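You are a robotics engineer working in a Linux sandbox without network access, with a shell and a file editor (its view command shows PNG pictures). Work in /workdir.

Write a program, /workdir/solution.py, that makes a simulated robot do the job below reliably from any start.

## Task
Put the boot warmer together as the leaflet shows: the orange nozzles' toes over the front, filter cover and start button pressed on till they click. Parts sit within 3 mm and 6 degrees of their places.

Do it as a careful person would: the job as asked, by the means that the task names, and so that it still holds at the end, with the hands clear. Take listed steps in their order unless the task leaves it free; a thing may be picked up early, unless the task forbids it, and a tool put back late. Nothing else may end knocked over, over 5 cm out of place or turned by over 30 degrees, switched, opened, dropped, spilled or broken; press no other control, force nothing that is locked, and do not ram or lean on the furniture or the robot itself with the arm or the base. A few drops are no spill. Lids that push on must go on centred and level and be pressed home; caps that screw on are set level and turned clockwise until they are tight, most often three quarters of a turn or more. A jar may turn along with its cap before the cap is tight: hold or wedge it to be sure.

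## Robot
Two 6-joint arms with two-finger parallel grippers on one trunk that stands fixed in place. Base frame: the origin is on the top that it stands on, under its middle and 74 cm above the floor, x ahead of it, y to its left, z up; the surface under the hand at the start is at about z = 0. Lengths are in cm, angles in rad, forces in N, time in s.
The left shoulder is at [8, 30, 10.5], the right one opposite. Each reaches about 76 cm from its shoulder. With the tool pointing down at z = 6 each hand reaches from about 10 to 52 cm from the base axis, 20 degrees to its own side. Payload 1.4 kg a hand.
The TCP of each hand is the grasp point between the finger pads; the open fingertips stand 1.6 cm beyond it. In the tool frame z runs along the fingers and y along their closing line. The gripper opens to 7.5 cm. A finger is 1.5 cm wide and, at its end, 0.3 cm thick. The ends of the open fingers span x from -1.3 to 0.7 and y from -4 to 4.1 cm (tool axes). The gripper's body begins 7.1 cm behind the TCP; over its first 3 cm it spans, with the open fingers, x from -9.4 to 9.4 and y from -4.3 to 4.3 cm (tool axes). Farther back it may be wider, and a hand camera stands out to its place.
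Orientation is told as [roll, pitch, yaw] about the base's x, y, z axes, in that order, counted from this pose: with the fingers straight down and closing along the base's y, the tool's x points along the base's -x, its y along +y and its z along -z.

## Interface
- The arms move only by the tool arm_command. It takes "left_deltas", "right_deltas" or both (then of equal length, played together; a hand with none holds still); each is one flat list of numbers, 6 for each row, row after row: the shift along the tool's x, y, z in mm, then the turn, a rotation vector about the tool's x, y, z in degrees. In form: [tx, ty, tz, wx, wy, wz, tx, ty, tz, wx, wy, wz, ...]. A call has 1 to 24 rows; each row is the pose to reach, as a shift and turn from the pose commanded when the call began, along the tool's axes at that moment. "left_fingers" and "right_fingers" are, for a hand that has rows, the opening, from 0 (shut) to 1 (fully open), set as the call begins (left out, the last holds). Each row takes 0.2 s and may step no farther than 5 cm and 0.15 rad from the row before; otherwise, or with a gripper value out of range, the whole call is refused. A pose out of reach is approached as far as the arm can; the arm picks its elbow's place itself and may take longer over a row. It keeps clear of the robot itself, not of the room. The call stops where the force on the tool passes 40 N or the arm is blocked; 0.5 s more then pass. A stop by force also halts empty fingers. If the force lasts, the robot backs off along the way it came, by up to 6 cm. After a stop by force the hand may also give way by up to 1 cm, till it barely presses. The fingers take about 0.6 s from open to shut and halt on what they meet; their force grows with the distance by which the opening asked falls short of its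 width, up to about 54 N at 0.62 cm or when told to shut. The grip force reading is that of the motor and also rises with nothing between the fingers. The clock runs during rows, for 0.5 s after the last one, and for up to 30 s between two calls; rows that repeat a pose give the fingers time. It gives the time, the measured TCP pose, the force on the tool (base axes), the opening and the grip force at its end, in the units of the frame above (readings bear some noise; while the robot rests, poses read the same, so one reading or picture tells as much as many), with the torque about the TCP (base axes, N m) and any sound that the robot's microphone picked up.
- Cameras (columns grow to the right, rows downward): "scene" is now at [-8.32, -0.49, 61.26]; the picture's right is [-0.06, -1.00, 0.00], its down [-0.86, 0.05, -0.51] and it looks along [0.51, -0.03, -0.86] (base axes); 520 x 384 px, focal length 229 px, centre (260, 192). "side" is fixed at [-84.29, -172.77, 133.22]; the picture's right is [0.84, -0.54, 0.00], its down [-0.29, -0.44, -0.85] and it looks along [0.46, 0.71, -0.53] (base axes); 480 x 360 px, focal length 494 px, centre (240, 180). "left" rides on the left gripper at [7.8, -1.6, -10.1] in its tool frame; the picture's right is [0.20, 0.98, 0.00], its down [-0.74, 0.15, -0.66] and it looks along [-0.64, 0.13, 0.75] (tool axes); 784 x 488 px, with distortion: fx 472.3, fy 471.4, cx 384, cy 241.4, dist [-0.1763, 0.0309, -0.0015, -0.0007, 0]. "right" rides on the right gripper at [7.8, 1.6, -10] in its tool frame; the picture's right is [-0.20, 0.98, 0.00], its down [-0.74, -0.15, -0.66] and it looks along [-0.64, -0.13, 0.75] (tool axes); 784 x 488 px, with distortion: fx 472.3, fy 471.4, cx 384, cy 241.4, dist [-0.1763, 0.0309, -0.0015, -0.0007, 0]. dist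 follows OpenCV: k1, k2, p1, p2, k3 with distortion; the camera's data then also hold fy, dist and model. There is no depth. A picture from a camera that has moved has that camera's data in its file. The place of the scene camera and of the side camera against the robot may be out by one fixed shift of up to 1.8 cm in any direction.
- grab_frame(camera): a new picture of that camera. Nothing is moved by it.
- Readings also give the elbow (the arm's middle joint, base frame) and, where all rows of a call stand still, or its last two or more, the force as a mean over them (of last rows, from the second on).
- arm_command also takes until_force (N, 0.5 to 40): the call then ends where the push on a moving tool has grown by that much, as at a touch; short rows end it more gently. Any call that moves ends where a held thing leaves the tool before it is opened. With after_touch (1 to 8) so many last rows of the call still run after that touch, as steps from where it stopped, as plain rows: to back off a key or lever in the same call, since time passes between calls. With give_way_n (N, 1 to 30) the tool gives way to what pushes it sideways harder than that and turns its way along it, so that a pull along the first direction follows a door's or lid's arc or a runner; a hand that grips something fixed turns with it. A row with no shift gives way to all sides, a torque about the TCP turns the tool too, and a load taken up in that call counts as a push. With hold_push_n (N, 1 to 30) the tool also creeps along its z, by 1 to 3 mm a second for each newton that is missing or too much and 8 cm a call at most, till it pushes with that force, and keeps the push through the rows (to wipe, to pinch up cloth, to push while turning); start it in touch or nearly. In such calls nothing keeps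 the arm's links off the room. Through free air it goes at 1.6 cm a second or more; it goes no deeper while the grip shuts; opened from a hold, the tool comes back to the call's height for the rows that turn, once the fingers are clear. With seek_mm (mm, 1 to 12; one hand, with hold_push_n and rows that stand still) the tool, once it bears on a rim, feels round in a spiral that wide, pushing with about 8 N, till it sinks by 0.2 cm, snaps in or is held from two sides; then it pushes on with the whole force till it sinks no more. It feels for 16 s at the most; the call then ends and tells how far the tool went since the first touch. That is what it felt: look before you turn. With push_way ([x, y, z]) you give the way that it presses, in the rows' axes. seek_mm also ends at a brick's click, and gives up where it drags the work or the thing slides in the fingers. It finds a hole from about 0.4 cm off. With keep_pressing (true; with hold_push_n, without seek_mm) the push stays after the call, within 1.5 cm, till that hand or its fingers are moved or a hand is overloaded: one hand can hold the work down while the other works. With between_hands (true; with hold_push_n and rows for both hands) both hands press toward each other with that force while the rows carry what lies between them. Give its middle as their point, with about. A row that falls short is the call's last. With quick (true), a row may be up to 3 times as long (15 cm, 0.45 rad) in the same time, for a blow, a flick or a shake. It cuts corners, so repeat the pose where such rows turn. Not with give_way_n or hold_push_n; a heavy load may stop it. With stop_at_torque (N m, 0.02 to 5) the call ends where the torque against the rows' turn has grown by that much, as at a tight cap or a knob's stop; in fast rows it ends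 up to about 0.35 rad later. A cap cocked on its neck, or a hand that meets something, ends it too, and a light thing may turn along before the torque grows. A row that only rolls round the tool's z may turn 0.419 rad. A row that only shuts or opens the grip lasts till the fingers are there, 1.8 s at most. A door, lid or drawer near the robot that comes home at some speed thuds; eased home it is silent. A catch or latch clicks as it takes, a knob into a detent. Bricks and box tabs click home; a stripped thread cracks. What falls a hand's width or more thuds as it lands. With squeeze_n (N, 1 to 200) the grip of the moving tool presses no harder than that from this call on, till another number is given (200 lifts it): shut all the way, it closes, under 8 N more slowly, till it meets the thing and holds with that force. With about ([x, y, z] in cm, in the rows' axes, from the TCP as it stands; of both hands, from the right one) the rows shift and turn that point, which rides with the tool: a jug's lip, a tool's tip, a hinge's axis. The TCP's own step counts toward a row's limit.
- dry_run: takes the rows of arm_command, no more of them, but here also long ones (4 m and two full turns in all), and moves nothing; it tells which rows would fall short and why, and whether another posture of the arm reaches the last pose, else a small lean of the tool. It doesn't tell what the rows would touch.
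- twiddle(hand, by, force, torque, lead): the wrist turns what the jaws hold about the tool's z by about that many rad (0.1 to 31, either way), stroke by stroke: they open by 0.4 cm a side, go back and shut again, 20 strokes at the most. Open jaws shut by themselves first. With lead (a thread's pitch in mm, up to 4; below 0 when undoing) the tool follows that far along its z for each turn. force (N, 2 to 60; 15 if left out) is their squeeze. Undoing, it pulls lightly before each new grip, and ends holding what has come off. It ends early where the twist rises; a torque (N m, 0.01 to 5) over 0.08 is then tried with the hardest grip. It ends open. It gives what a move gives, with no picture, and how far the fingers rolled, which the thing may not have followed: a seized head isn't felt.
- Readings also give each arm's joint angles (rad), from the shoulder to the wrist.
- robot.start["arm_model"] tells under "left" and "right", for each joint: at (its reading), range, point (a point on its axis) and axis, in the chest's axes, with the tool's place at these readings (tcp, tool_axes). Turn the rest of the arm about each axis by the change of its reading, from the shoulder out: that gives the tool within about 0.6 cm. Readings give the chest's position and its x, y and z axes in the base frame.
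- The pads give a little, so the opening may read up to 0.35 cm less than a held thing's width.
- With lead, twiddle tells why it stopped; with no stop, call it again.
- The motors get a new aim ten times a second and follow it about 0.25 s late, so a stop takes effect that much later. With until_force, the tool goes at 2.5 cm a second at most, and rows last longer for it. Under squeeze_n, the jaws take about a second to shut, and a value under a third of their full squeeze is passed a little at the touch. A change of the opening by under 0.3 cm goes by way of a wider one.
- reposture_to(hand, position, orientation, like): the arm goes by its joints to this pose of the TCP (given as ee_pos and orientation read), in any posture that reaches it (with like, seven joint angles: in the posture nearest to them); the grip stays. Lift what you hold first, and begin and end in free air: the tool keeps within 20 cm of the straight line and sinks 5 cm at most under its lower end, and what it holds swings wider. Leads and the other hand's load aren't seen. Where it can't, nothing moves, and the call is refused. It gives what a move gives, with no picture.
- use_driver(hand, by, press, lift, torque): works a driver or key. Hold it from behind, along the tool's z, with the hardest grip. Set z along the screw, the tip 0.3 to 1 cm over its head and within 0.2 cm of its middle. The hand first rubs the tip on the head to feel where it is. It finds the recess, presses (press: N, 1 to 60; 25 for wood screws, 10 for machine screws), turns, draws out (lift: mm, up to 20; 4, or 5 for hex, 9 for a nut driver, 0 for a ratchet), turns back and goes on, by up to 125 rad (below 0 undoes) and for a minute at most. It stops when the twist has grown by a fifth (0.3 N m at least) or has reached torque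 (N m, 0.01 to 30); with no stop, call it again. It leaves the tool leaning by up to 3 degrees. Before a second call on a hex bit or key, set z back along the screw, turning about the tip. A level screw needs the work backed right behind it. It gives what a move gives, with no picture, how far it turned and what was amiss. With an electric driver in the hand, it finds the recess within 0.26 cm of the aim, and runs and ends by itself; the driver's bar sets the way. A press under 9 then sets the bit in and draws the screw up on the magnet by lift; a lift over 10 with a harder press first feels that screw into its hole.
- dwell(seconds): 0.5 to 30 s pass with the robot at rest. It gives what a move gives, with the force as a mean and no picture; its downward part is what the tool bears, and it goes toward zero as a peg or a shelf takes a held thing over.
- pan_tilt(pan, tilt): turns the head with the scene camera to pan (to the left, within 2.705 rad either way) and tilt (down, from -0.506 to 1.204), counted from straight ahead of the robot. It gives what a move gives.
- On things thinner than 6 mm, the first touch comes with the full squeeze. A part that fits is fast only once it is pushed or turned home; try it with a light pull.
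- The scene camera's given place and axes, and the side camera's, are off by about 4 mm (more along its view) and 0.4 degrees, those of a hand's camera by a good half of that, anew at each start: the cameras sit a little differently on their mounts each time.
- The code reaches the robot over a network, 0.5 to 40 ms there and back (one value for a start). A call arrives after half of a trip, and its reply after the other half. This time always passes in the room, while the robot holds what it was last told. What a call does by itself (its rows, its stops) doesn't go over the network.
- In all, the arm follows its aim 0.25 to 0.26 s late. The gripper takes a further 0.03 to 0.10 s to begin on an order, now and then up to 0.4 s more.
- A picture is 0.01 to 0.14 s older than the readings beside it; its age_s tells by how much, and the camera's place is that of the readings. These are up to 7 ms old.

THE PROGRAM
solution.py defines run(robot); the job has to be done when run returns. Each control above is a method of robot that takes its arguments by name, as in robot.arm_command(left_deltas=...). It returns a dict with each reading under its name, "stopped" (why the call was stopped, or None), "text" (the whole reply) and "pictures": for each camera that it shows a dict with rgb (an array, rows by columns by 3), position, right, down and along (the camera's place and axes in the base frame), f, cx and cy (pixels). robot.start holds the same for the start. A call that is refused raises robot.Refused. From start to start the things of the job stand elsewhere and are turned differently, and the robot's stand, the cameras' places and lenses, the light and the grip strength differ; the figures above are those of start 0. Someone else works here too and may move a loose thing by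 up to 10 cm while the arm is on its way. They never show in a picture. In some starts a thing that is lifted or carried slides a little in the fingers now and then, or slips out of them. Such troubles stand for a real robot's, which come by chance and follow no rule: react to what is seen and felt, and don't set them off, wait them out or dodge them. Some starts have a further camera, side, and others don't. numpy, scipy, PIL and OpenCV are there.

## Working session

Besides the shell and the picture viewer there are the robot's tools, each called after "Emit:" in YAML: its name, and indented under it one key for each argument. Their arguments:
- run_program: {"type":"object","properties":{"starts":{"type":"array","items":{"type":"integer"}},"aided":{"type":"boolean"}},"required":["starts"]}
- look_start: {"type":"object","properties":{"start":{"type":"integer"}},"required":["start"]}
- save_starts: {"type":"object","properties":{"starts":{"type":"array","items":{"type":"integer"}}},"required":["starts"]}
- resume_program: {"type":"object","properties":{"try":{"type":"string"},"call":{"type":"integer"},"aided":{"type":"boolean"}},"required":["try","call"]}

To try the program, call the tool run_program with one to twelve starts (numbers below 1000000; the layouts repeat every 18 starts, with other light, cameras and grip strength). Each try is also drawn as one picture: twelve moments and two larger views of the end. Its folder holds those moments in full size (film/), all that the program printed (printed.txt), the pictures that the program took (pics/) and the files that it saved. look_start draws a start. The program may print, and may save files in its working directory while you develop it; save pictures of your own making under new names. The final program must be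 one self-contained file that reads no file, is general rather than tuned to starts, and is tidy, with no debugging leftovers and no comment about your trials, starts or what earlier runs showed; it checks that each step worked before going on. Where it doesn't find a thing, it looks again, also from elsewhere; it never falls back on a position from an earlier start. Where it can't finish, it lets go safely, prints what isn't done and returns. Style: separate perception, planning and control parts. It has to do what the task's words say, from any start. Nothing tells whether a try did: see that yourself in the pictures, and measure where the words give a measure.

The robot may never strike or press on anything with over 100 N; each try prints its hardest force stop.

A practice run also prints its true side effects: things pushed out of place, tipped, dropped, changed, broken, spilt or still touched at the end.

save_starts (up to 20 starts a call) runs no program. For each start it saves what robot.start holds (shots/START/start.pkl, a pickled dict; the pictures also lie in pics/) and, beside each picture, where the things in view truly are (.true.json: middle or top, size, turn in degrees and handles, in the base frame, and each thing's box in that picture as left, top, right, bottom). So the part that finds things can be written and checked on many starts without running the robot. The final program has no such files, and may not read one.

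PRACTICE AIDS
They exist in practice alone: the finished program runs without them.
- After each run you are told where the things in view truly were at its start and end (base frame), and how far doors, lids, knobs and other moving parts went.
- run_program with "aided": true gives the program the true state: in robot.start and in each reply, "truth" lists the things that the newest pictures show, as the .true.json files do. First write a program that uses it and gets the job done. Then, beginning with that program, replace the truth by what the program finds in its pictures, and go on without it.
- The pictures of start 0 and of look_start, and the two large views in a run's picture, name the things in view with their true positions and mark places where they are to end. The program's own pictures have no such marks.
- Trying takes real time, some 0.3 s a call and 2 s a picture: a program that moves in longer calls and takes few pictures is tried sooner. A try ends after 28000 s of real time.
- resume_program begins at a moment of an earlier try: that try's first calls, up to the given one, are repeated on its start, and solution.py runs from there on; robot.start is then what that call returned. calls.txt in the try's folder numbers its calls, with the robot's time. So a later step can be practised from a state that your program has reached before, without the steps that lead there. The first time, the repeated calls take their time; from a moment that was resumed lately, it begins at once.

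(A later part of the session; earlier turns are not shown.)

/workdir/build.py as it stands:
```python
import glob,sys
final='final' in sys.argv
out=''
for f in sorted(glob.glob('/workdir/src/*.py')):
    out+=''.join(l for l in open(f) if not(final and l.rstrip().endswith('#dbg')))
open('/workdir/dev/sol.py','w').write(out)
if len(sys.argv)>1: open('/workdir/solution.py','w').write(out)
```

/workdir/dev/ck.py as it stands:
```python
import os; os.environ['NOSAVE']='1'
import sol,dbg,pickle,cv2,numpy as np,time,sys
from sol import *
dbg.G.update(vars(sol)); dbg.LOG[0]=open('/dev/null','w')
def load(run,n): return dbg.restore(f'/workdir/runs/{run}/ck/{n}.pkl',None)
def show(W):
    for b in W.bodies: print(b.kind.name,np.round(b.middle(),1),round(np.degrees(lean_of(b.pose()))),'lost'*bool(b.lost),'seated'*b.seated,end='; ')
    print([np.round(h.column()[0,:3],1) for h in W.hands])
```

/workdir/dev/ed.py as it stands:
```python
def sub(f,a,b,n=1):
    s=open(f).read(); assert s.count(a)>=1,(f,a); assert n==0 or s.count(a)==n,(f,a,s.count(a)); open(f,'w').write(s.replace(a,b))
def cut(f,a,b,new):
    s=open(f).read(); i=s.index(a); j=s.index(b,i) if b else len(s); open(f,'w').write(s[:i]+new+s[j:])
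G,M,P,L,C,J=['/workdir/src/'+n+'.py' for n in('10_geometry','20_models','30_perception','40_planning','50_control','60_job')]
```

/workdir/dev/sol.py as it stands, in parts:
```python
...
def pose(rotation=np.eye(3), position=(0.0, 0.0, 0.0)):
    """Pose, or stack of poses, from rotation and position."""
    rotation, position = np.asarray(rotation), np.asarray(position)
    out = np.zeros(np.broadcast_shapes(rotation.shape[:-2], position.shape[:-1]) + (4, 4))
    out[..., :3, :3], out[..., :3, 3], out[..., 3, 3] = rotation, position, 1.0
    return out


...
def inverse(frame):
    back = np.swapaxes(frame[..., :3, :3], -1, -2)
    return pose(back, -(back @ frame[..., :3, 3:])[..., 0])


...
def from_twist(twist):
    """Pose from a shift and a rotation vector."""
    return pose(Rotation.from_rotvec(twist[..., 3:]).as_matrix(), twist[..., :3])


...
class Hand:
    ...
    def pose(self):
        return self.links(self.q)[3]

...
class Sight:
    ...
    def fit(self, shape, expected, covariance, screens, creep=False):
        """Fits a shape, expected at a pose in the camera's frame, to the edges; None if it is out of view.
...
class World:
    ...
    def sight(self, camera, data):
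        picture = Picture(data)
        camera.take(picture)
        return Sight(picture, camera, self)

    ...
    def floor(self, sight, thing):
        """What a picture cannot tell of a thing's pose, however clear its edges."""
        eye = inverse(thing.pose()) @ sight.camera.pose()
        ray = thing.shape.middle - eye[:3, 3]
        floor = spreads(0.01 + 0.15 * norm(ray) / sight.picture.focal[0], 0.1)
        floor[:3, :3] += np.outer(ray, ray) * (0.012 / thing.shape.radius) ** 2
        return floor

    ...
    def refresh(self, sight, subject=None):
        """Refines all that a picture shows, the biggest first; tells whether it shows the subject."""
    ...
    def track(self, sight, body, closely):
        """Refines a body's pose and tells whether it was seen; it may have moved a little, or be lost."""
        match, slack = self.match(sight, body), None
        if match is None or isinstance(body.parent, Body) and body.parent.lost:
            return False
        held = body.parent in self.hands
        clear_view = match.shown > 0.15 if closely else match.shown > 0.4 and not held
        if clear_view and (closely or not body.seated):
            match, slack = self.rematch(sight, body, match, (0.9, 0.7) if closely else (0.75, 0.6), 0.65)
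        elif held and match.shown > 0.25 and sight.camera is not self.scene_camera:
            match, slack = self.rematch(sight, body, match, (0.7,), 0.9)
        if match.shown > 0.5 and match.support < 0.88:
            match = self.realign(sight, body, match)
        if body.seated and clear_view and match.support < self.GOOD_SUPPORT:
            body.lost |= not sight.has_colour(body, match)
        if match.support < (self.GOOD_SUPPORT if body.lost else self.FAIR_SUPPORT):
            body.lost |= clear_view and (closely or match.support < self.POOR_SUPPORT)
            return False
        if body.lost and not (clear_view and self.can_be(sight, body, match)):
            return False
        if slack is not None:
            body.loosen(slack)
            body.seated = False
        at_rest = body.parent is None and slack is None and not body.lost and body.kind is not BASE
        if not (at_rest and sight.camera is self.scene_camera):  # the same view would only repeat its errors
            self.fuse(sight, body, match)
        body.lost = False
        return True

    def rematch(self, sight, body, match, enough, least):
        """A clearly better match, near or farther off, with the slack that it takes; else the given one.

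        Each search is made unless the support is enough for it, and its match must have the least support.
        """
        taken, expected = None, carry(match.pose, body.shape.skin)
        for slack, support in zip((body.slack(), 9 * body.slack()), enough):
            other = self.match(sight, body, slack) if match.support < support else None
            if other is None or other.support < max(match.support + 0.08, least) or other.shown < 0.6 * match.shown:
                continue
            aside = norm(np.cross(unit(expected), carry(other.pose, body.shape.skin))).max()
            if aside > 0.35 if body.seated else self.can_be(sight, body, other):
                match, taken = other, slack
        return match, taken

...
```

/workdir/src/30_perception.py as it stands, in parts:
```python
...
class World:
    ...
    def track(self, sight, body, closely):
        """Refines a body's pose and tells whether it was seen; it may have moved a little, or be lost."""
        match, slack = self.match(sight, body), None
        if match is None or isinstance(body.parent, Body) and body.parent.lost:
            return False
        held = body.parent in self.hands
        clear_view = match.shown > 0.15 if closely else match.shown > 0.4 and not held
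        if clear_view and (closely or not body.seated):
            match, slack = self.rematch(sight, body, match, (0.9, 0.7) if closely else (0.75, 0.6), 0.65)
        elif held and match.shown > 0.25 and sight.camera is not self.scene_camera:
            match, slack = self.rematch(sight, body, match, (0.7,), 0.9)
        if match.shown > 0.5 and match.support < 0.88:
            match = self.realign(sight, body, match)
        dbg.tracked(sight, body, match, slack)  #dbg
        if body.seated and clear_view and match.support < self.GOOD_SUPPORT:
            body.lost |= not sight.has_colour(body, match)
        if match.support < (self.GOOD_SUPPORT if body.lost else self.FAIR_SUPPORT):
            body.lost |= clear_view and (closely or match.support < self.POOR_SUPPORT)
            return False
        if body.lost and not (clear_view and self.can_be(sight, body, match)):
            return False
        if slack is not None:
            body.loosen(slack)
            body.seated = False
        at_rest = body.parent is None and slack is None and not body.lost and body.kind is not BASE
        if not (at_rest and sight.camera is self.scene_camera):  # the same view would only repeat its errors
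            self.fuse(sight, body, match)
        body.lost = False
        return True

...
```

View /workdir/v/m.png

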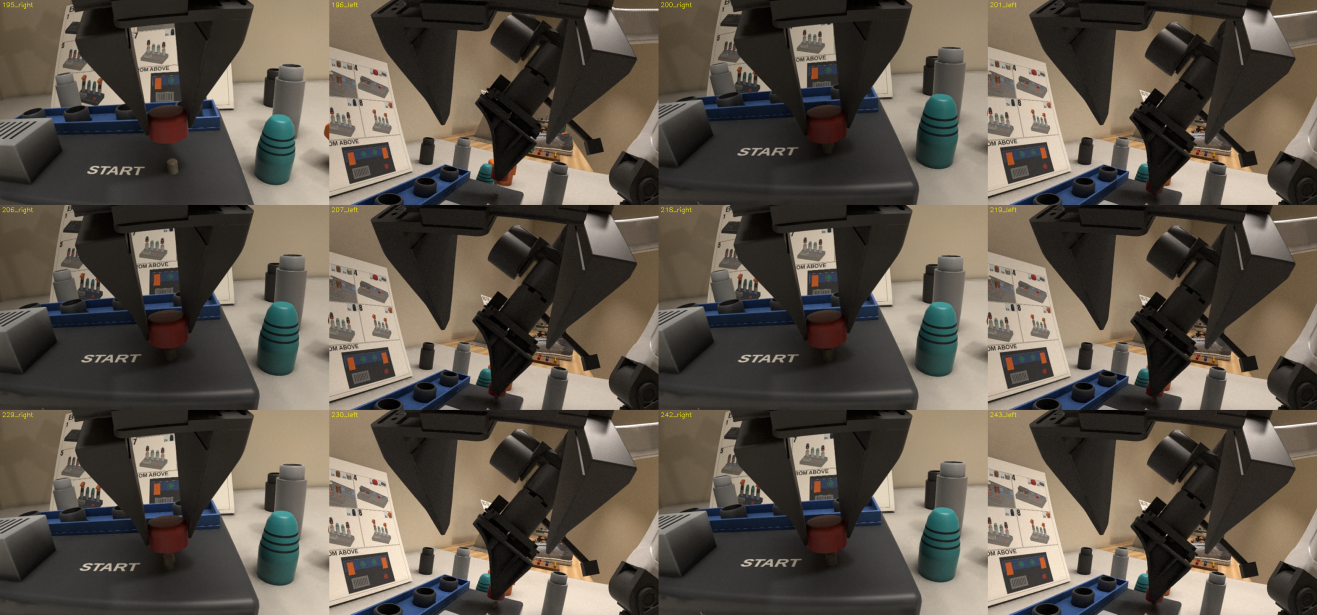

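```bash
cd /workdir/dev; cat > /tmp/e.py <<'E'
from ed import *
sub(P,"""        if clear_view and (closely or not body.seated):
            match, slack = self.rematch(""","""        if clear_view and held and match.support < self.GOOD_SUPPORT:
            match = self.restart(sight, body, match)
        if clear_view and (closely or not body.seated):
            match, slack = self.rematch(""")
sub(P,'''    def rematch(self, sight, body, match, enough, least):
''','''    def restart(self, sight, body, match):
        """A clearly better fit from many random starts, since stripes can lead a search astray; else the given one."""
        uncertainty, screens = self.estimator.uncertainty(body, sight.camera) + self.floor(sight, body), sight.screens(body)
        twists = sight.random.multivariate_normal(np.zeros(6), uncertainty, 40, method="eigh")
        fits = [sight.fit(body.shape, start, uncertainty, screens, creep=True)
                for start in inverse(sight.camera.pose()) @ body.pose() @ from_twist(twists)]
        best = max((fit for fit in fits if fit and fit.shown > 0.8 * match.shown), key=lambda fit: fit.support, default=match)
        dbg.log(f"  RESTART {body.kind.name} {match.support:.2f} -> {best.support:.2f}", np.round(dbg.tw(inverse(match.pose) @ best.pose), 2))  #dbg
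        return best if best.support > max(match.support + 0.12, self.GOOD_SUPPORT) else match

    def rematch(self, sight, body, match, enough, least):
''')
E
PYTHONPATH=.:$PYTHONPATH python3 /tmp/e.py; cd ..; python3 build.py; cd dev; cat > t_cov2.py <<'E'
from ck import *
import json
from PIL import Image
dbg.LOG[0]=sys.stdout
run='048_start289'
names=sorted(n[:-5] for n in os.listdir(f'/workdir/runs/{run}/pics') if n.endswith('.json') and not n.startswith('000'))
for k in (48,50):
  for seed in range(4):
    job=load(run,143); W=job.world; n=names[k]
    d=json.load(open(f'/workdir/runs/{run}/pics/{n}.json')); d['rgb']=np.array(Image.open(f'/workdir/runs/{run}/pics/{n}.png').convert('RGB'))
    H=W.hands[0]; b=H.held; b.lost=False; s=W.sight(H.camera,d); s.random=np.random.default_rng(seed); l=b.local
    print(n,W.refresh(s,b),np.round(dbg.tw(inverse(l)@b.local),2),dbg.TRACK); dbg.TRACK.clear()
E
python3 t_cov2.py
```

```text
  RESTART filter cover 0.40 -> 0.81 [ 0.11  0.03 -0.07  0.59 -3.31  0.06]
171_left True [ 0.19  0.01  0.11 -0.07 -0.26  0.17] ['cover:0.81/0.9', 'orang:0.96/0.7', 'black:0.91/0.2']
  RESTART filter cover 0.48 -> 0.81 [ 0.17  0.01 -0.22 -0.17 -4.99  0.15]
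171_left True [ 0.18  0.02  0.1  -0.01 -0.2   0.19] ['cover:0.81/0.9', 'orang:0.96/0.7', 'black:0.91/0.2']
  RESTART filter cover 0.39 -> 0.82 [ 0.1   0.03 -0.08  0.5  -3.29  0.08]
171_left True [ 0.18  0.02  0.1  -0.03 -0.19  0.19] ['cover:0.82/0.9', 'orang:0.96/0.7', 'black:0.91/0.2']
  RESTART filter cover 0.51 -> 0.81 [ 0.11  0.01 -0.24  0.2  -3.28  0.05]
171_left True [ 0.19  0.02  0.11 -0.06 -0.27  0.2 ] ['cover:0.81/0.9', 'orang:0.96/0.7', 'black:0.91/0.2']
  RESTART filter cover 0.44 -> 0.80 [ 0.06 -0.06 -0.06  0.67 -3.3  -1.11]
175_left True [ 0.19  0.02  0.11 -0.01 -0.33  0.2 ] ['cover:0.80/0.9', 'grey:0.95/0.8', 'orang:0.95/0.2', 'grey:0.97/0.1', 'teal:0.99/0.3', 'black:0.78/0.5']
  RESTART filter cover 0.40 -> 0.80 [ 0.11  0.05 -0.07  0.75 -3.43  0.28]
175_left True [ 0.19  0.02  0.11 -0.02 -0.33  0.17] ['cover:0.80/0.9', 'grey:0.95/0.8', 'orang:0.95/0.2', 'grey:0.97/0.1', 'teal:0.99/0.3', 'black:0.78/0.5']
  RESTART filter cover 0.44 -> 0.80 [ 0.06 -0.07 -0.06  0.55 -3.34 -1.2 ]
175_left True [ 0.19  0.02  0.11 -0.01 -0.34  0.17] ['cover:0.80/0.9', 'grey:0.95/0.8', 'orang:0.95/0.2', 'grey:0.97/0.1', 'teal:0.99/0.3', 'black:0.78/0.5']
  RESTART filter cover 0.44 -> 0.80 [ 0.06 -0.07 -0.06  0.54 -3.32 -1.21]
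175_left True [ 0.19  0.02  0.11 -0.02 -0.33  0.15] ['cover:0.80/0.9', 'grey:0.95/0.8', 'orang:0.95/0.2', 'grey:0.97/0.1', 'teal:0.99/0.3', 'black:0.78/0.5']
```

```bash
cd /workdir/dev; cat > /tmp/e.py <<'E'
from ed import *
sub(P,"""        if clear_view and held and match.support < self.GOOD_SUPPORT:
            match = self.restart(sight, body, match)
""","")
sub(P,"""        if match.shown > 0.5 and match.support < 0.88:
""","""        if clear_view and held and match.support < self.GOOD_SUPPORT and (better := self.restart(sight, body, match)):
            match, slack = better, None
        if match.shown > 0.5 and match.support < 0.88:
""")
sub(P,'"""A clearly better fit from many random starts, since stripes can lead a search astray; else the given one."""',
      '"""A clearly better match from many random first guesses, since stripes can lead a search astray; else None."""')
sub(P,"self.GOOD_SUPPORT) else match\n","self.GOOD_SUPPORT) else None\n")
sub(P,"""        fits = [sight.fit(body.shape, start, uncertainty, screens, creep=True)
                for start in inverse""","""        fits = [sight.fit(body.shape, guess, uncertainty, screens, creep=True)
                for guess in inverse""")
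E
PYTHONPATH=.:$PYTHONPATH python3 /tmp/e.py; sed -i 's/self\.restart(/self.scatter(/; s/def restart(/def scatter(/' ../src/30_perception.py; cd ..; python3 build.py final; awk 'length>130' solution.py; python3 dev/unused.py;  diff dev/cand_049.py solution.py; python3 build.py dev; cd dev; python3 t_cov2.py | cut -c1-100; ls exp.py faults.json
```

```text
unused ['_', '__len__']
undefined []
[]
1336a1337,1338
>         if clear_view and held and match.support < self.GOOD_SUPPORT and (better := self.scatter(sight, body, match)):
>             match, slack = better, None
1353a1356,1364
> 
>     def scatter(self, sight, body, match):
>         """A clearly better match from many random first guesses, since stripes can lead a search astray; else None."""
>         uncertainty, screens = self.estimator.uncertainty(body, sight.camera) + self.floor(sight, body), sight.screens(body)
>         twists = sight.random.multivariate_normal(np.zeros(6), uncertainty, 40, method="eigh")
>         fits = [sight.fit(body.shape, guess, uncertainty, screens, creep=True)
>                 for guess in inverse(sight.camera.pose()) @ body.pose() @ from_twist(twists)]
>         best = max((fit for fit in fits if fit and fit.shown > 0.8 * match.shown), key=lambda fit: fit.support, default=match)
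>         return best if best.support > max(match.support + 0.12, self.GOOD_SUPPORT) else None
  RESTART filter cover 0.40 -> 0.81 [ 0.11  0.04 -0.08  0.69 -3.24  0.16]
171_left True [ 0.18  0.02  0.1  -0.   -0.19  0.2 ] ['cover:0.81/0.9', 'orang:0.96/0.7', 'black:0.91
  RESTART filter cover 0.48 -> 0.81 [ 0.17  0.01 -0.22 -0.18 -4.99  0.15]
171_left True [ 0.18  0.02  0.1  -0.02 -0.2   0.2 ] ['cover:0.81/0.9', 'orang:0.96/0.7', 'black:0.91
  RESTART filter cover 0.39 -> 0.81 [ 0.1   0.02 -0.08  0.47 -3.37 -0.03]
171_left True [ 0.19  0.01  0.11 -0.06 -0.28  0.17] ['cover:0.81/0.9', 'orang:0.96/0.7', 'black:0.91
  RESTART filter cover 0.51 -> 0.81 [ 0.1   0.01 -0.24  0.19 -3.24  0.  ]
171_left True [ 0.18  0.02  0.1  -0.05 -0.23  0.19] ['cover:0.81/0.9', 'orang:0.96/0.7', 'black:0.91
  RESTART filter cover 0.44 -> 0.80 [ 0.06 -0.07 -0.06  0.65 -3.31 -1.21]
175_left True [ 0.19  0.02  0.11 -0.02 -0.34  0.15] ['cover:0.80/0.9', 'grey:0.95/0.8', 'orang:0.95/
  RESTART filter cover 0.40 -> 0.80 [ 0.11  0.05 -0.07  0.75 -3.43  0.27]
175_left True [ 0.19  0.02  0.11 -0.02 -0.33  0.16] ['cover:0.80/0.9', 'grey:0.95/0.8', 'orang:0.95/
  RESTART filter cover 0.44 -> 0.80 [ 0.07 -0.07 -0.06  0.57 -3.34 -1.13]
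175_left True [ 0.19  0.02  0.11 -0.01 -0.33  0.2 ] ['cover:0.80/0.9', 'grey:0.95/0.8', 'orang:0.95/
  RESTART filter cover 0.44 -> 0.80 [ 0.06 -0.07 -0.06  0.57 -3.32 -1.12]
175_left True [ 0.19  0.02  0.11 -0.01 -0.33  0.2 ] ['cover:0.80/0.9', 'grey:0.95/0.8', 'orang:0.95/ls: cannot access 'exp.py': No such file or directory
ls: cannot access 'faults.json': No such file or directory
```

Emit:
run_program:
  starts: [307,308,309,310,311,312,313,314,315,317,318,319]

```text
start 307: the program ran to its end; ended at 783 s after 496 calls; force stops 0; side effects: none; picture: runs/050_start307/film.png
truly, at the start (base frame, cm): boot warmer base middle [34.3, 18.4, 3.6], turned 167.0 degrees; drip pan middle [41.3, 38.7, 0.8], turned -2.0 degrees; long grey tube middle [46.4, 48.1, 5.2], turned 176.0 degrees; long grey tube middle [14.7, 61.9, 5.2], turned 14.0 degrees; long grey tube middle [48.3, -5.2, 5.2], turned 18.0 degrees; long grey tube middle [34.6, 2.4, 5.2], turned -92.0 degrees; short black tube middle [33.5, 64.7, 3.7], turned 137.0 degrees; orange boot nozzle middle [21.3, 42.4, 3.2], turned -68.0 degrees; teal glove nozzle middle [22.6, 51.0, 3.4], turned -91.0 degrees; short black tube middle [30.8, -21.3, 3.7], turned -166.0 degrees; orange boot nozzle middle [26.0, -14.6, 3.2], turned -104.0 degrees; teal glove nozzle middle [41.5, -7.2, 3.4], turned -170.0 degrees; air filter middle [20.1, 1.4, 1.6], turned -96.0 degrees; cedar cartridge middle [48.1, 1.0, 1.6], turned 35.0 degrees; filter cover middle [44.5, -21.5, 1.9], turned 173.0 degrees; start button middle [26.0, 57.4, 0.9], turned -128.0 degrees
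truly, at the end (base frame, cm): boot warmer base middle [34.3, 18.4, 3.6], turned 167.0 degrees; drip pan middle [33.3, 14.3, 5.8], turned -13.0 degrees; long grey tube middle [29.8, 15.1, 10.6], turned 130.0 degrees; long grey tube middle [36.9, 13.6, 10.6], turned -90.0 degrees; long grey tube middle [22.7, 16.7, 10.6], turned 73.0 degrees; long grey tube middle [43.8, 12.0, 10.6], turned -72.0 degrees; short black tube middle [43.8, 12.0, 17.6], turned 89.0 degrees; orange boot nozzle middle [23.1, 17.9, 22.6], turned 166.0 degrees; teal glove nozzle middle [29.8, 15.2, 17.3], turned 171.0 degrees; short black tube middle [22.8, 16.7, 17.6], turned -131.0 degrees; orange boot nozzle middle [44.2, 13.3, 22.6], turned 167.0 degrees; teal glove nozzle middle [36.8, 13.6, 17.3], turned -150.0 degrees; air filter middle [44.2, 21.1, 6.6], turned -52.0 degrees; filter cover middle [42.1, 21.6, 6.9], turned -12.0 degrees; start button middle [26.1, 25.4, 5.9], turned 172.0 degrees; light switch rocker middle [73.5, 50.0, 45.3], turned to 7.0 degrees (shut -7.0, open 7.0)
truly, parts that move: light switch rocker turns from -7 (shut) to 7 (open) degrees: 7 at the start, 7 to 7 on the way, 7 at the end
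The boot warmer is put together.

start 308: the program ran to its end; ended at 735 s after 460 calls; force stops 0; side effects: none; picture: runs/050_start308/film.png
truly, at the start (base frame, cm): boot warmer base middle [16.3, 1.2, 3.6], turned -85.0 degrees; drip pan middle [35.0, 1.0, 0.8], turned 84.0 degrees; long grey tube middle [46.9, 5.9, 5.2], turned -43.0 degrees; long grey tube middle [20.4, 24.0, 5.2], turned 67.0 degrees; long grey tube middle [20.7, -20.1, 5.2], turned 155.0 degrees; long grey tube middle [40.5, -52.1, 5.2], turned -28.0 degrees; short black tube middle [36.8, 40.9, 3.7], turned 125.0 degrees; orange boot nozzle middle [29.5, 23.4, 3.2], turned -83.0 degrees; teal glove nozzle middle [37.7, 33.0, 3.4], turned 122.0 degrees; short black tube middle [55.8, -32.8, 3.7], turned 13.0 degrees; orange boot nozzle middle [37.9, -32.5, 3.2], turned -76.0 degrees; teal glove nozzle middle [40.2, -20.8, 3.4], turned -115.0 degrees; air filter middle [30.1, -32.0, 1.6], turned -81.0 degrees; cedar cartridge middle [25.6, -41.8, 1.6], turned 73.0 degrees; filter cover middle [34.9, -42.4, 1.9], turned -87.0 degrees; start button middle [22.4, 32.2, 0.9], turned -85.0 degrees
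truly, at the end (base frame, cm): boot warmer base middle [16.3, 1.2, 3.6], turned -85.0 degrees; drip pan middle [20.5, 1.6, 5.8], turned 95.0 degrees; long grey tube middle [19.6, 12.3, 10.6], turned -69.0 degrees; long grey tube middle [21.4, -9.2, 10.6], turned -10.0 degrees; long grey tube middle [20.1, 5.1, 10.6], turned -159.0 degrees; long grey tube middle [20.7, -2.0, 10.6], turned 65.0 degrees; short black tube middle [19.6, 12.3, 17.6], turned 53.0 degrees; orange boot nozzle middle [20.1, -9.2, 22.6], turned -86.0 degrees; teal glove nozzle middle [20.6, -2.0, 17.3], turned 54.0 degrees; short black tube middle [21.4, -9.2, 17.6], turned 63.0 degrees; orange boot nozzle middle [18.3, 12.2, 22.6], turned -86.0 degrees; teal glove nozzle middle [20.1, 5.1, 17.3], turned -27.0 degrees; air filter middle [10.6, 9.9, 6.6], turned -2.0 degrees; cedar cartridge middle [11.0, 5.4, 6.6], turned -177.0 degrees; filter cover middle [10.9, 7.8, 6.9], turned 94.0 degrees; start button middle [12.1, -8.7, 5.9], turned 162.0 degrees
Setback: the drip pan has moved.
The boot warmer is put together.

start 309: the program ran to its end; ended at 804 s after 480 calls; force stops 0; side effects: none; picture: runs/050_start309/film.png
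truly, at the start (base frame, cm): boot warmer base middle [26.1, 3.2, 3.6], turned 157.0 degrees; drip pan middle [37.8, 26.9, 0.8], turned 0.0 degrees; long grey tube middle [16.7, 25.8, 5.2], turned 24.0 degrees; long grey tube middle [45.4, 48.0, 5.2], turned -82.0 degrees; long grey tube middle [43.6, -15.6, 5.2], turned 140.0 degrees; long grey tube middle [28.0, -23.7, 5.2], turned 77.0 degrees; short black tube middle [13.1, 47.6, 3.7], turned -138.0 degrees; orange boot nozzle middle [21.4, 36.8, 3.2], turned -99.0 degrees; teal glove nozzle middle [36.2, 36.8, 3.4], turned -87.0 degrees; short black tube middle [42.8, -44.4, 3.7], turned 139.0 degrees; orange boot nozzle middle [39.2, -23.6, 3.2], turned -100.0 degrees; teal glove nozzle middle [34.5, -15.9, 3.4], turned 99.0 degrees; air filter middle [21.6, -14.6, 1.6], turned -120.0 degrees; cedar cartridge middle [48.8, -24.1, 1.6], turned -51.0 degrees; filter cover middle [25.2, -32.4, 1.9], turned -9.0 degrees; start button middle [28.7, 37.8, 0.9], turned -63.0 degrees
truly, at the end (base frame, cm): boot warmer base middle [26.1, 3.2, 3.6], turned 157.0 degrees; drip pan middle [24.4, -0.6, 5.8], turned -23.0 degrees; long grey tube middle [14.5, 3.6, 10.6], turned -179.0 degrees; long grey tube middle [27.7, -2.0, 10.6], turned -162.0 degrees; long grey tube middle [21.2, 0.8, 10.6], turned 178.0 degrees; long grey tube middle [34.5, -4.8, 10.6], turned 93.0 degrees; short black tube middle [14.6, 3.6, 17.6], turned 65.0 degrees; orange boot nozzle middle [15.1, 4.7, 22.6], turned 157.0 degrees; teal glove nozzle middle [27.7, -2.1, 17.3], turned -162.0 degrees; short black tube middle [34.4, -4.8, 17.6], turned -141.0 degrees; orange boot nozzle middle [34.8, -3.5, 22.6], turned 158.0 degrees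; teal glove nozzle middle [21.2, 0.8, 17.3], turned 56.0 degrees; air filter middle [36.4, 4.2, 6.6], turned -86.0 degrees; cedar cartridge middle [32.3, 5.9, 6.6], turned -15.0 degrees; filter cover middle [34.4, 5.0, 6.9], turned 157.0 degrees; start button middle [19.3, 11.5, 5.9], turned -131.0 degrees
The boot warmer is put together.

start 310: the program ran to its end; ended at 708 s after 464 calls; force stops 0; side effects: none; picture: runs/050_start310/film.png
truly, at the start (base frame, cm): boot warmer base middle [40.0, 7.3, 3.6], turned -91.0 degrees; drip pan middle [37.6, 28.1, 0.8], turned 0.0 degrees; long grey tube middle [48.3, 35.7, 5.2], turned 42.0 degrees; long grey tube middle [22.3, 19.9, 5.2], turned -11.0 degrees; long grey tube middle [43.3, -14.5, 5.2], turned 71.0 degrees; long grey tube middle [28.6, -39.4, 5.2], turned -124.0 degrees; short black tube middle [54.8, 50.6, 3.7], turned 37.0 degrees; orange boot nozzle middle [21.8, 36.3, 3.2], turned -113.0 degrees; teal glove nozzle middle [36.9, 35.3, 3.4], turned -92.0 degrees; short black tube middle [45.3, -38.7, 3.7], turned 28.0 degrees; orange boot nozzle middle [41.8, -24.5, 3.2], turned -50.0 degrees; teal glove nozzle middle [33.8, -16.3, 3.4], turned -18.0 degrees; air filter middle [18.3, -8.2, 1.6], turned -123.0 degrees; cedar cartridge middle [57.9, -25.7, 1.6], turned -9.0 degrees; filter cover middle [19.3, -26.0, 1.9], turned -24.0 degrees; start button middle [32.2, 43.4, 0.9], turned -78.0 degrees
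truly, at the end (base frame, cm): boot warmer base middle [40.0, 7.3, 3.6], turned -91.0 degrees; drip pan middle [44.1, 7.2, 5.8], turned 88.0 degrees; long grey tube middle [44.5, 18.0, 10.6], turned 15.0 degrees; long grey tube middle [44.3, 10.8, 10.6], turned 8.0 degrees; long grey tube middle [44.1, 3.6, 10.6], turned 87.0 degrees; long grey tube middle [44.0, -3.5, 10.6], turned -65.0 degrees; short black tube middle [44.5, 18.0, 17.6], turned 15.0 degrees; orange boot nozzle middle [43.2, 18.0, 22.6], turned -91.0 degrees; teal glove nozzle middle [44.2, 3.6, 17.3], turned -109.0 degrees; short black tube middle [43.9, -3.5, 17.6], turned 85.0 degrees; orange boot nozzle middle [42.6, -3.4, 22.6], turned -91.0 degrees; teal glove nozzle middle [44.3, 10.8, 17.3], turned 25.0 degrees; air filter middle [35.4, 16.5, 6.6], turned -68.0 degrees; cedar cartridge middle [35.4, 12.1, 6.6], turned 31.0 degrees; filter cover middle [35.4, 14.4, 6.9], turned 88.0 degrees; start button middle [34.7, -2.1, 6.0], turned -139.0 degrees
Setback: the teal nozzle seems not to have stayed in its place.
The boot warmer is put together.

start 311: the program ran to its end; ended at 2672 s after 742 calls; force stops 0; side effects: airer boot0 on the floor; picture: runs/050_start311/film.png
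truly, at the start (base frame, cm): boot warmer base middle [28.0, -20.6, 3.6], turned 7.0 degrees; drip pan middle [37.6, -4.7, 0.8], turned 4.0 degrees; long grey tube middle [44.4, 6.6, 5.2], turned -19.0 degrees; long grey tube middle [15.0, 10.7, 5.2], turned -37.0 degrees; long grey tube middle [17.1, -40.5, 5.2], turned 160.0 degrees; long grey tube middle [32.4, -38.0, 5.2], turned 163.0 degrees; short black tube middle [14.3, -2.7, 3.7], turned 164.0 degrees; orange boot nozzle middle [27.9, 6.8, 3.2], turned -88.0 degrees; teal glove nozzle middle [39.1, 15.3, 3.4], turned -94.0 degrees; short black tube middle [44.0, -35.6, 3.7], turned -25.0 degrees; orange boot nozzle middle [38.0, -55.7, 3.2], turned 105.0 degrees; teal glove nozzle middle [40.5, -45.2, 3.4], turned -119.0 degrees; air filter middle [30.0, -50.2, 1.6], turned -65.0 degrees; cedar cartridge middle [57.0, -55.1, 1.6], turned -108.0 degrees; filter cover middle [20.5, -64.4, 1.9], turned -37.0 degrees; start button middle [30.4, 15.3, 0.9], turned -21.0 degrees
truly, at the end (base frame, cm): boot warmer base middle [28.0, -20.6, 3.6], turned 7.0 degrees; drip pan middle [27.6, -16.5, 5.8], turned 7.0 degrees; long grey tube middle [16.8, -17.7, 10.6], turned -77.0 degrees; long grey tube middle [31.1, -16.1, 10.6], turned -89.0 degrees; long grey tube middle [23.9, -17.0, 10.6], turned -85.0 degrees; long grey tube middle [38.2, -15.2, 10.6], turned -163.0 degrees; short black tube middle [16.8, -17.6, 17.6], turned -178.0 degrees; orange boot nozzle middle [-80.4, 94.8, -70.7], turned -157.0 degrees; teal glove nozzle middle [23.9, -17.0, 17.3], turned -133.0 degrees; short black tube middle [38.2, -15.2, 17.6], turned -25.0 degrees; orange boot nozzle middle [34.4, -62.1, 2.0], turned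 -135.0 degrees; teal glove nozzle middle [31.1, -16.1, 17.3], turned -71.0 degrees; air filter middle [19.6, -26.5, 6.6], turned -27.0 degrees; cedar cartridge middle [23.9, -25.9, 6.6], turned -86.0 degrees; filter cover middle [21.6, -26.2, 6.9], turned 7.0 degrees; start button middle [38.0, -24.5, 5.9], turned -76.0 degrees
Setback: the orange nozzle is not where it was.
Setback: the orange nozzle is not where it was.
Setback: the orange nozzle is not where it was.
Setback: the orange nozzle is not where it was.
Setback: the orange nozzle is not where it was.
Setback: the orange nozzle is not where it was.
Setback: the orange nozzle is not where it was.
Setback: the orange nozzle is not where it was.
Setback: the orange nozzle is not where it was.
Setback: the orange nozzle is not where it was.
Setback: the orange nozzle is not where it was.
Setback: the orange nozzle is not where it was.
Setback: the orange nozzle is not where it was.
Cannot go on: the orange nozzle will not go into its place.
Not done: orange nozzle, orange nozzle.

start 312: the program ran to its end; ended at 749 s after 473 calls; force stops 0; side effects: none; picture: runs/050_start312/film.png
truly, at the start (base frame, cm): boot warmer base middle [18.9, 4.1, 3.6], turned 80.0 degrees; drip pan middle [31.9, 25.7, 0.8], turned -2.0 degrees; long grey tube middle [61.3, 41.6, 5.2], turned 158.0 degrees; long grey tube middle [33.1, 52.9, 5.2], turned -170.0 degrees; long grey tube middle [51.8, -32.8, 5.2], turned 90.0 degrees; long grey tube middle [40.8, 1.1, 5.2], turned -144.0 degrees; short black tube middle [41.5, 14.5, 3.7], turned 22.0 degrees; orange boot nozzle middle [24.6, 34.6, 3.2], turned -95.0 degrees; teal glove nozzle middle [37.5, 40.4, 3.4], turned 48.0 degrees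; short black tube middle [41.1, -37.1, 3.7], turned 103.0 degrees; orange boot nozzle middle [41.4, -27.7, 3.2], turned -97.0 degrees; teal glove nozzle middle [40.9, -6.0, 3.4], turned -64.0 degrees; air filter middle [32.7, -16.5, 1.6], turned -119.0 degrees; cedar cartridge middle [14.6, -22.6, 1.6], turned -115.0 degrees; filter cover middle [23.2, -28.3, 1.9], turned 13.0 degrees; start button middle [29.7, 41.4, 0.9], turned -120.0 degrees
truly, at the end (base frame, cm): boot warmer base middle [18.9, 4.1, 3.6], turned 80.0 degrees; drip pan middle [14.9, 4.9, 5.8], turned -100.0 degrees; long grey tube middle [12.9, -5.8, 10.6], turned 66.0 degrees; long grey tube middle [14.2, 1.3, 10.6], turned 88.0 degrees; long grey tube middle [15.4, 8.4, 10.6], turned 164.0 degrees; long grey tube middle [16.6, 15.5, 10.6], turned -99.0 degrees; short black tube middle [13.0, -5.8, 17.6], turned -38.0 degrees; orange boot nozzle middle [14.3, -6.1, 22.6], turned 79.0 degrees; teal glove nozzle middle [14.3, 1.3, 17.3], turned -95.0 degrees; short black tube middle [16.6, 15.5, 17.6], turned 175.0 degrees; orange boot nozzle middle [17.9, 15.2, 22.6], turned 81.0 degrees; teal glove nozzle middle [15.4, 8.4, 17.3], turned -76.0 degrees; air filter middle [22.0, -5.6, 6.6], turned -86.0 degrees; cedar cartridge middle [22.9, -1.4, 6.6], turned -172.0 degrees; filter cover middle [22.4, -3.6, 6.9], turned 80.0 degrees; start button middle [25.5, 12.6, 5.9], turned 130.0 degrees
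The boot warmer is put together.

start 313: the program ran to its end; ended at 899 s after 577 calls; force stops 0; side effects: none; picture: runs/050_start313/film.png
truly, at the start (base frame, cm): boot warmer base middle [35.8, 5.6, 3.6], turned -90.0 degrees; drip pan middle [37.6, 28.8, 0.8], turned 0.0 degrees; long grey tube middle [11.6, 12.7, 5.2], turned -112.0 degrees; long grey tube middle [25.9, 49.6, 5.2], turned -22.0 degrees; long grey tube middle [18.2, 3.5, 5.2], turned -48.0 degrees; long grey tube middle [10.7, -5.8, 5.2], turned -57.0 degrees; short black tube middle [46.0, 44.2, 3.7], turned 9.0 degrees; orange boot nozzle middle [17.6, 34.7, 3.2], turned -98.0 degrees; teal glove nozzle middle [45.6, 38.2, 3.4], turned -93.0 degrees; short black tube middle [49.1, -18.2, 3.7], turned 51.0 degrees; orange boot nozzle middle [29.8, -22.6, 3.2], turned -30.0 degrees; teal glove nozzle middle [40.2, -18.3, 3.4], turned 130.0 degrees; air filter middle [19.1, -15.8, 1.6], turned -73.0 degrees; cedar cartridge middle [21.5, -28.4, 1.6], turned 90.0 degrees; filter cover middle [37.7, -37.7, 1.9], turned -93.0 degrees; start button middle [33.5, 41.5, 0.9], turned 3.0 degrees
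truly, at the end (base frame, cm): boot warmer base middle [35.8, 5.6, 3.6], turned -90.0 degrees; drip pan middle [40.0, 5.5, 5.8], turned -90.0 degrees; long grey tube middle [40.0, -5.1, 10.6], turned 178.0 degrees; long grey tube middle [39.9, 9.2, 10.6], turned -110.0 degrees; long grey tube middle [39.9, 2.0, 10.6], turned -32.0 degrees; long grey tube middle [40.0, 16.5, 10.6], turned -7.0 degrees; short black tube middle [39.9, 16.5, 17.6], turned -59.0 degrees; orange boot nozzle middle [38.7, -5.1, 22.6], turned -91.0 degrees; teal glove nozzle middle [39.9, 2.0, 17.3], turned 126.0 degrees; short black tube middle [39.9, -5.1, 17.6], turned 89.0 degrees; orange boot nozzle middle [38.6, 16.5, 22.6], turned -92.0 degrees; teal glove nozzle middle [40.0, 9.2, 17.3], turned 133.0 degrees; air filter middle [31.1, 14.6, 6.6], turned -18.0 degrees; cedar cartridge middle [31.0, 10.4, 6.6], turned 177.0 degrees; filter cover middle [31.0, 12.6, 6.9], turned 90.0 degrees; start button middle [30.8, -3.9, 5.9], turned -81.0 degrees
Setback: the left arm was stopped in row 4 (left hand): the held thing left the tool; the commanded pose is now the measured one.
The drip pan has fallen.
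The boot warmer is put together.

start 314: the program ran to its end; ended at 770 s after 469 calls; force stops 0; side effects: none; picture: runs/050_start314/film.png
truly, at the start (base frame, cm): boot warmer base middle [27.8, 5.1, 3.6], turned 97.0 degrees; drip pan middle [48.3, 26.8, 0.8], turned -4.0 degrees; long grey tube middle [5.0, 13.1, 5.2], turned 142.0 degrees; long grey tube middle [12.5, 46.3, 5.2], turned -147.0 degrees; long grey tube middle [11.5, -12.7, 5.2], turned -143.0 degrees; long grey tube middle [44.5, 4.4, 5.2], turned 160.0 degrees; short black tube middle [19.7, 37.6, 3.7], turned -84.0 degrees; orange boot nozzle middle [33.7, 35.6, 3.2], turned -88.0 degrees; teal glove nozzle middle [35.0, 42.3, 3.4], turned -135.0 degrees; short black tube middle [56.5, -30.9, 3.7], turned -30.0 degrees; orange boot nozzle middle [45.5, -15.8, 3.2], turned -66.0 degrees; teal glove nozzle middle [44.1, -8.1, 3.4], turned -86.0 degrees; air filter middle [32.9, -15.0, 1.6], turned -96.0 degrees; cedar cartridge middle [38.7, -30.6, 1.6], turned 116.0 degrees; filter cover middle [26.1, -38.7, 1.9], turned 20.0 degrees; start button middle [27.4, 43.6, 0.9], turned -94.0 degrees
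truly, at the end (base frame, cm): boot warmer base middle [27.8, 5.1, 3.6], turned 97.0 degrees; drip pan middle [23.6, 4.6, 5.8], turned -83.0 degrees; long grey tube middle [23.2, 8.2, 10.6], turned 169.0 degrees; long grey tube middle [24.9, -6.0, 10.6], turned 53.0 degrees; long grey tube middle [24.0, 1.0, 10.6], turned -124.0 degrees; long grey tube middle [22.4, 15.3, 10.6], turned 149.0 degrees; short black tube middle [22.4, 15.3, 17.6], turned -91.0 degrees; orange boot nozzle middle [26.1, -5.9, 22.6], turned 96.0 degrees; teal glove nozzle middle [24.0, 1.0, 17.3], turned 81.0 degrees; short black tube middle [24.8, -6.0, 17.6], turned 27.0 degrees; orange boot nozzle middle [23.7, 15.5, 22.6], turned 98.0 degrees; teal glove nozzle middle [23.2, 8.2, 17.3], turned -50.0 degrees; air filter middle [33.7, -3.3, 6.6], turned -91.0 degrees; cedar cartridge middle [33.2, 1.0, 6.6], turned 174.0 degrees; filter cover middle [33.4, -1.3, 6.9], turned 97.0 degrees; start button middle [31.7, 15.1, 5.9], turned 174.0 degrees
The boot warmer is put together.

start 315: the program ran to its end; ended at 726 s after 445 calls; force stops 0; side effects: none; picture: runs/050_start315/film.png
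truly, at the start (base frame, cm): boot warmer base middle [34.5, -9.7, 3.6], turned -91.0 degrees; drip pan middle [34.2, 11.8, 0.8], turned -1.0 degrees; long grey tube middle [16.7, 31.0, 5.2], turned 81.0 degrees; long grey tube middle [2.0, 15.9, 5.2], turned 115.0 degrees; long grey tube middle [39.7, -31.6, 5.2], turned -69.0 degrees; long grey tube middle [41.6, -45.0, 5.2], turned -14.0 degrees; short black tube middle [40.0, 22.9, 3.7], turned 163.0 degrees; orange boot nozzle middle [30.0, 21.0, 3.2], turned -66.0 degrees; teal glove nozzle middle [21.0, 23.9, 3.4], turned -68.0 degrees; short black tube middle [30.8, -51.0, 3.7], turned 26.0 degrees; orange boot nozzle middle [34.2, -38.6, 3.2], turned -85.0 degrees; teal glove nozzle middle [29.6, -32.3, 3.4], turned -102.0 degrees; air filter middle [16.0, -24.9, 1.6], turned -111.0 degrees; cedar cartridge middle [6.1, -6.6, 1.6], turned -139.0 degrees; filter cover middle [19.9, -48.7, 1.9], turned -4.0 degrees; start button middle [31.3, 34.6, 0.9], turned 34.0 degrees
truly, at the end (base frame, cm): boot warmer base middle [34.5, -9.7, 3.6], turned -91.0 degrees; drip pan middle [38.7, -9.8, 5.8], turned -91.0 degrees; long grey tube middle [38.9, 1.0, 10.6], turned 98.0 degrees; long grey tube middle [38.8, -6.1, 10.6], turned -14.0 degrees; long grey tube middle [38.5, -20.5, 10.6], turned -50.0 degrees; long grey tube middle [38.7, -13.4, 10.6], turned 10.0 degrees; short black tube middle [38.9, 1.1, 17.6], turned 136.0 degrees; orange boot nozzle middle [37.6, 1.1, 22.6], turned -91.0 degrees; teal glove nozzle middle [38.8, -6.1, 17.3], turned -144.0 degrees; short black tube middle [38.5, -20.4, 17.6], turned 74.0 degrees; orange boot nozzle middle [37.2, -20.4, 22.6], turned -90.0 degrees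; teal glove nozzle middle [38.7, -13.4, 17.3], turned -43.0 degrees; air filter middle [29.8, -0.6, 6.6], turned 74.0 degrees; cedar cartridge middle [29.8, -4.8, 6.6], turned 160.0 degrees; filter cover middle [29.8, -2.6, 6.9], turned 89.0 degrees; start button middle [29.3, -19.1, 5.9], turned -8.0 degrees
The boot warmer is put together.

start 317: the program ran to its end; ended at 760 s after 493 calls; force stops 0; side effects: none; picture: runs/050_start317/film.png
truly, at the start (base frame, cm): boot warmer base middle [34.4, -3.3, 3.6], turned -89.0 degrees; drip pan middle [16.3, -8.1, 0.8], turned -103.0 degrees; long grey tube middle [49.1, 35.4, 5.2], turned 97.0 degrees; long grey tube middle [49.5, 42.9, 5.2], turned -127.0 degrees; long grey tube middle [49.1, -17.1, 5.2], turned -100.0 degrees; long grey tube middle [51.2, -49.1, 5.2], turned -175.0 degrees; short black tube middle [51.2, 24.7, 3.7], turned 171.0 degrees; orange boot nozzle middle [23.0, 25.3, 3.2], turned -55.0 degrees; teal glove nozzle middle [38.3, 35.9, 3.4], turned -93.0 degrees; short black tube middle [44.0, -29.8, 3.7], turned 157.0 degrees; orange boot nozzle middle [26.3, -33.6, 3.2], turned -104.0 degrees; teal glove nozzle middle [34.6, -23.6, 3.4], turned -90.0 degrees; air filter middle [22.7, -26.3, 1.6], turned -84.0 degrees; cedar cartridge middle [48.9, -39.7, 1.6], turned 178.0 degrees; filter cover middle [42.3, -40.0, 1.9], turned 94.0 degrees; start button middle [38.2, 30.2, 0.9], turned -85.0 degrees
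truly, at the end (base frame, cm): boot warmer base middle [34.4, -3.3, 3.6], turned -89.0 degrees; drip pan middle [38.6, -3.1, 5.8], turned -89.0 degrees; long grey tube middle [38.3, 7.5, 10.6], turned 65.0 degrees; long grey tube middle [38.4, 0.4, 10.6], turned 142.0 degrees; long grey tube middle [38.8, -14.0, 10.6], turned -99.0 degrees; long grey tube middle [38.6, -6.8, 10.6], turned -94.0 degrees; short black tube middle [38.3, 7.5, 17.6], turned 129.0 degrees; orange boot nozzle middle [37.5, -14.0, 22.6], turned -88.0 degrees; teal glove nozzle middle [38.4, 0.4, 17.3], turned -164.0 degrees; short black tube middle [38.8, -14.0, 17.6], turned -151.0 degrees; orange boot nozzle middle [37.0, 7.5, 22.6], turned -89.0 degrees; teal glove nozzle middle [38.6, -6.9, 17.3], turned -72.0 degrees; air filter middle [29.3, 5.7, 6.6], turned 3.0 degrees; cedar cartridge middle [29.5, 1.2, 6.6], turned -116.0 degrees; filter cover middle [29.4, 3.6, 6.9], turned -89.0 degrees; start button middle [29.6, -12.9, 5.9], turned 147.0 degrees
The boot warmer is put together.

start 318: the program ran to its end; ended at 782 s after 500 calls; force stops 0; side effects: none; picture: runs/050_start318/film.png
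truly, at the start (base frame, cm): boot warmer base middle [35.0, 16.4, 3.6], turned -91.0 degrees; drip pan middle [37.8, 36.9, 0.8], turned 0.0 degrees; long grey tube middle [58.1, 56.1, 5.2], turned -117.0 degrees; long grey tube middle [52.0, 45.2, 5.2], turned 42.0 degrees; long grey tube middle [48.0, 10.3, 5.2], turned 87.0 degrees; long grey tube middle [42.2, -3.2, 5.2], turned -1.0 degrees; short black tube middle [49.2, 23.7, 3.7], turned 102.0 degrees; orange boot nozzle middle [18.4, 39.3, 3.2], turned -108.0 degrees; teal glove nozzle middle [32.8, 46.9, 3.4], turned -116.0 degrees; short black tube middle [13.9, -3.7, 3.7], turned 76.0 degrees; orange boot nozzle middle [39.2, -12.8, 3.2], turned -115.0 degrees; teal glove nozzle middle [33.2, -4.3, 3.4], turned -131.0 degrees; air filter middle [25.4, -3.5, 1.6], turned 119.0 degrees; cedar cartridge middle [14.6, 16.2, 1.6], turned -101.0 degrees; filter cover middle [33.8, -21.5, 1.9], turned 17.0 degrees; start button middle [39.3, 55.4, 0.9], turned -67.0 degrees
truly, at the end (base frame, cm): boot warmer base middle [35.0, 16.4, 3.6], turned -91.0 degrees; drip pan middle [39.2, 16.2, 5.8], turned -90.0 degrees; long grey tube middle [39.1, 5.4, 10.6], turned -150.0 degrees; long grey tube middle [39.3, 12.8, 10.6], turned 29.0 degrees; long grey tube middle [39.3, 19.9, 10.6], turned 102.0 degrees; long grey tube middle [39.3, 27.1, 10.6], turned 38.0 degrees; short black tube middle [39.1, 5.5, 17.6], turned 166.0 degrees; orange boot nozzle middle [37.9, 5.5, 22.6], turned -91.0 degrees; teal glove nozzle middle [39.3, 19.9, 17.3], turned -176.0 degrees; short black tube middle [39.4, 27.1, 17.6], turned 140.0 degrees; orange boot nozzle middle [38.0, 27.1, 22.6], turned -91.0 degrees; teal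 glove nozzle middle [39.2, 12.8, 17.3], turned -115.0 degrees; air filter middle [30.3, 25.5, 6.6], turned 143.0 degrees; cedar cartridge middle [30.2, 21.1, 6.6], turned -118.0 degrees; filter cover middle [30.3, 23.4, 6.9], turned 89.0 degrees; start button middle [29.9, 6.9, 5.9], turned -147.0 degrees
The boot warmer is put together.

start 319: the program ran to its end; ended at 951 s after 525 calls; force stops 0; side effects: none; picture: runs/050_start319/film.png
truly, at the start (base frame, cm): boot warmer base middle [30.8, -4.4, 3.6], turned -90.0 degrees; drip pan middle [19.9, 17.7, 0.8], turned 0.0 degrees; long grey tube middle [41.6, 37.1, 5.2], turned 133.0 degrees; long grey tube middle [28.7, 40.9, 5.2], turned 74.0 degrees; long grey tube middle [44.4, -12.3, 5.2], turned 164.0 degrees; long grey tube middle [9.3, -6.1, 5.2], turned -50.0 degrees; short black tube middle [39.3, 19.2, 3.7], turned -120.0 degrees; orange boot nozzle middle [22.5, 24.6, 3.2], turned -94.0 degrees; teal glove nozzle middle [35.4, 26.9, 3.4], turned -86.0 degrees; short black tube middle [4.2, -16.1, 3.7], turned -73.0 degrees; orange boot nozzle middle [38.4, -29.0, 3.2], turned 105.0 degrees; teal glove nozzle middle [27.7, -23.9, 3.4], turned 97.0 degrees; air filter middle [14.8, -15.9, 1.6], turned -109.0 degrees; cedar cartridge middle [25.8, -38.1, 1.6], turned -52.0 degrees; filter cover middle [16.4, -46.3, 1.9], turned 83.0 degrees; start button middle [29.6, 26.5, 0.9], turned -13.0 degrees
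truly, at the end (base frame, cm): boot warmer base middle [30.8, -4.4, 3.6], turned -90.0 degrees; drip pan middle [35.0, -4.5, 5.8], turned -90.0 degrees; long grey tube middle [35.0, -0.8, 10.6], turned 70.0 degrees; long grey tube middle [35.0, 6.3, 10.6], turned -4.0 degrees; long grey tube middle [35.0, -15.2, 10.6], turned 164.0 degrees; long grey tube middle [35.0, -8.0, 10.6], turned -71.0 degrees; short black tube middle [35.1, -15.2, 17.6], turned -118.0 degrees; orange boot nozzle middle [33.7, -15.2, 22.6], turned -90.0 degrees; teal glove nozzle middle [35.0, -8.0, 17.3], turned -122.0 degrees; short black tube middle [35.0, 6.3, 17.6], turned -108.0 degrees; orange boot nozzle middle [33.7, 6.3, 22.6], turned -90.0 degrees; teal glove nozzle middle [35.0, -0.8, 17.3], turned 95.0 degrees; air filter middle [26.1, 4.7, 6.6], turned -46.0 degrees; cedar cartridge middle [26.0, 0.4, 6.6], turned 29.0 degrees; filter cover middle [26.0, 2.6, 6.9], turned -90.0 degrees; start button middle [25.8, -13.9, 5.9], turned -80.0 degrees
The boot warmer is put together.
```

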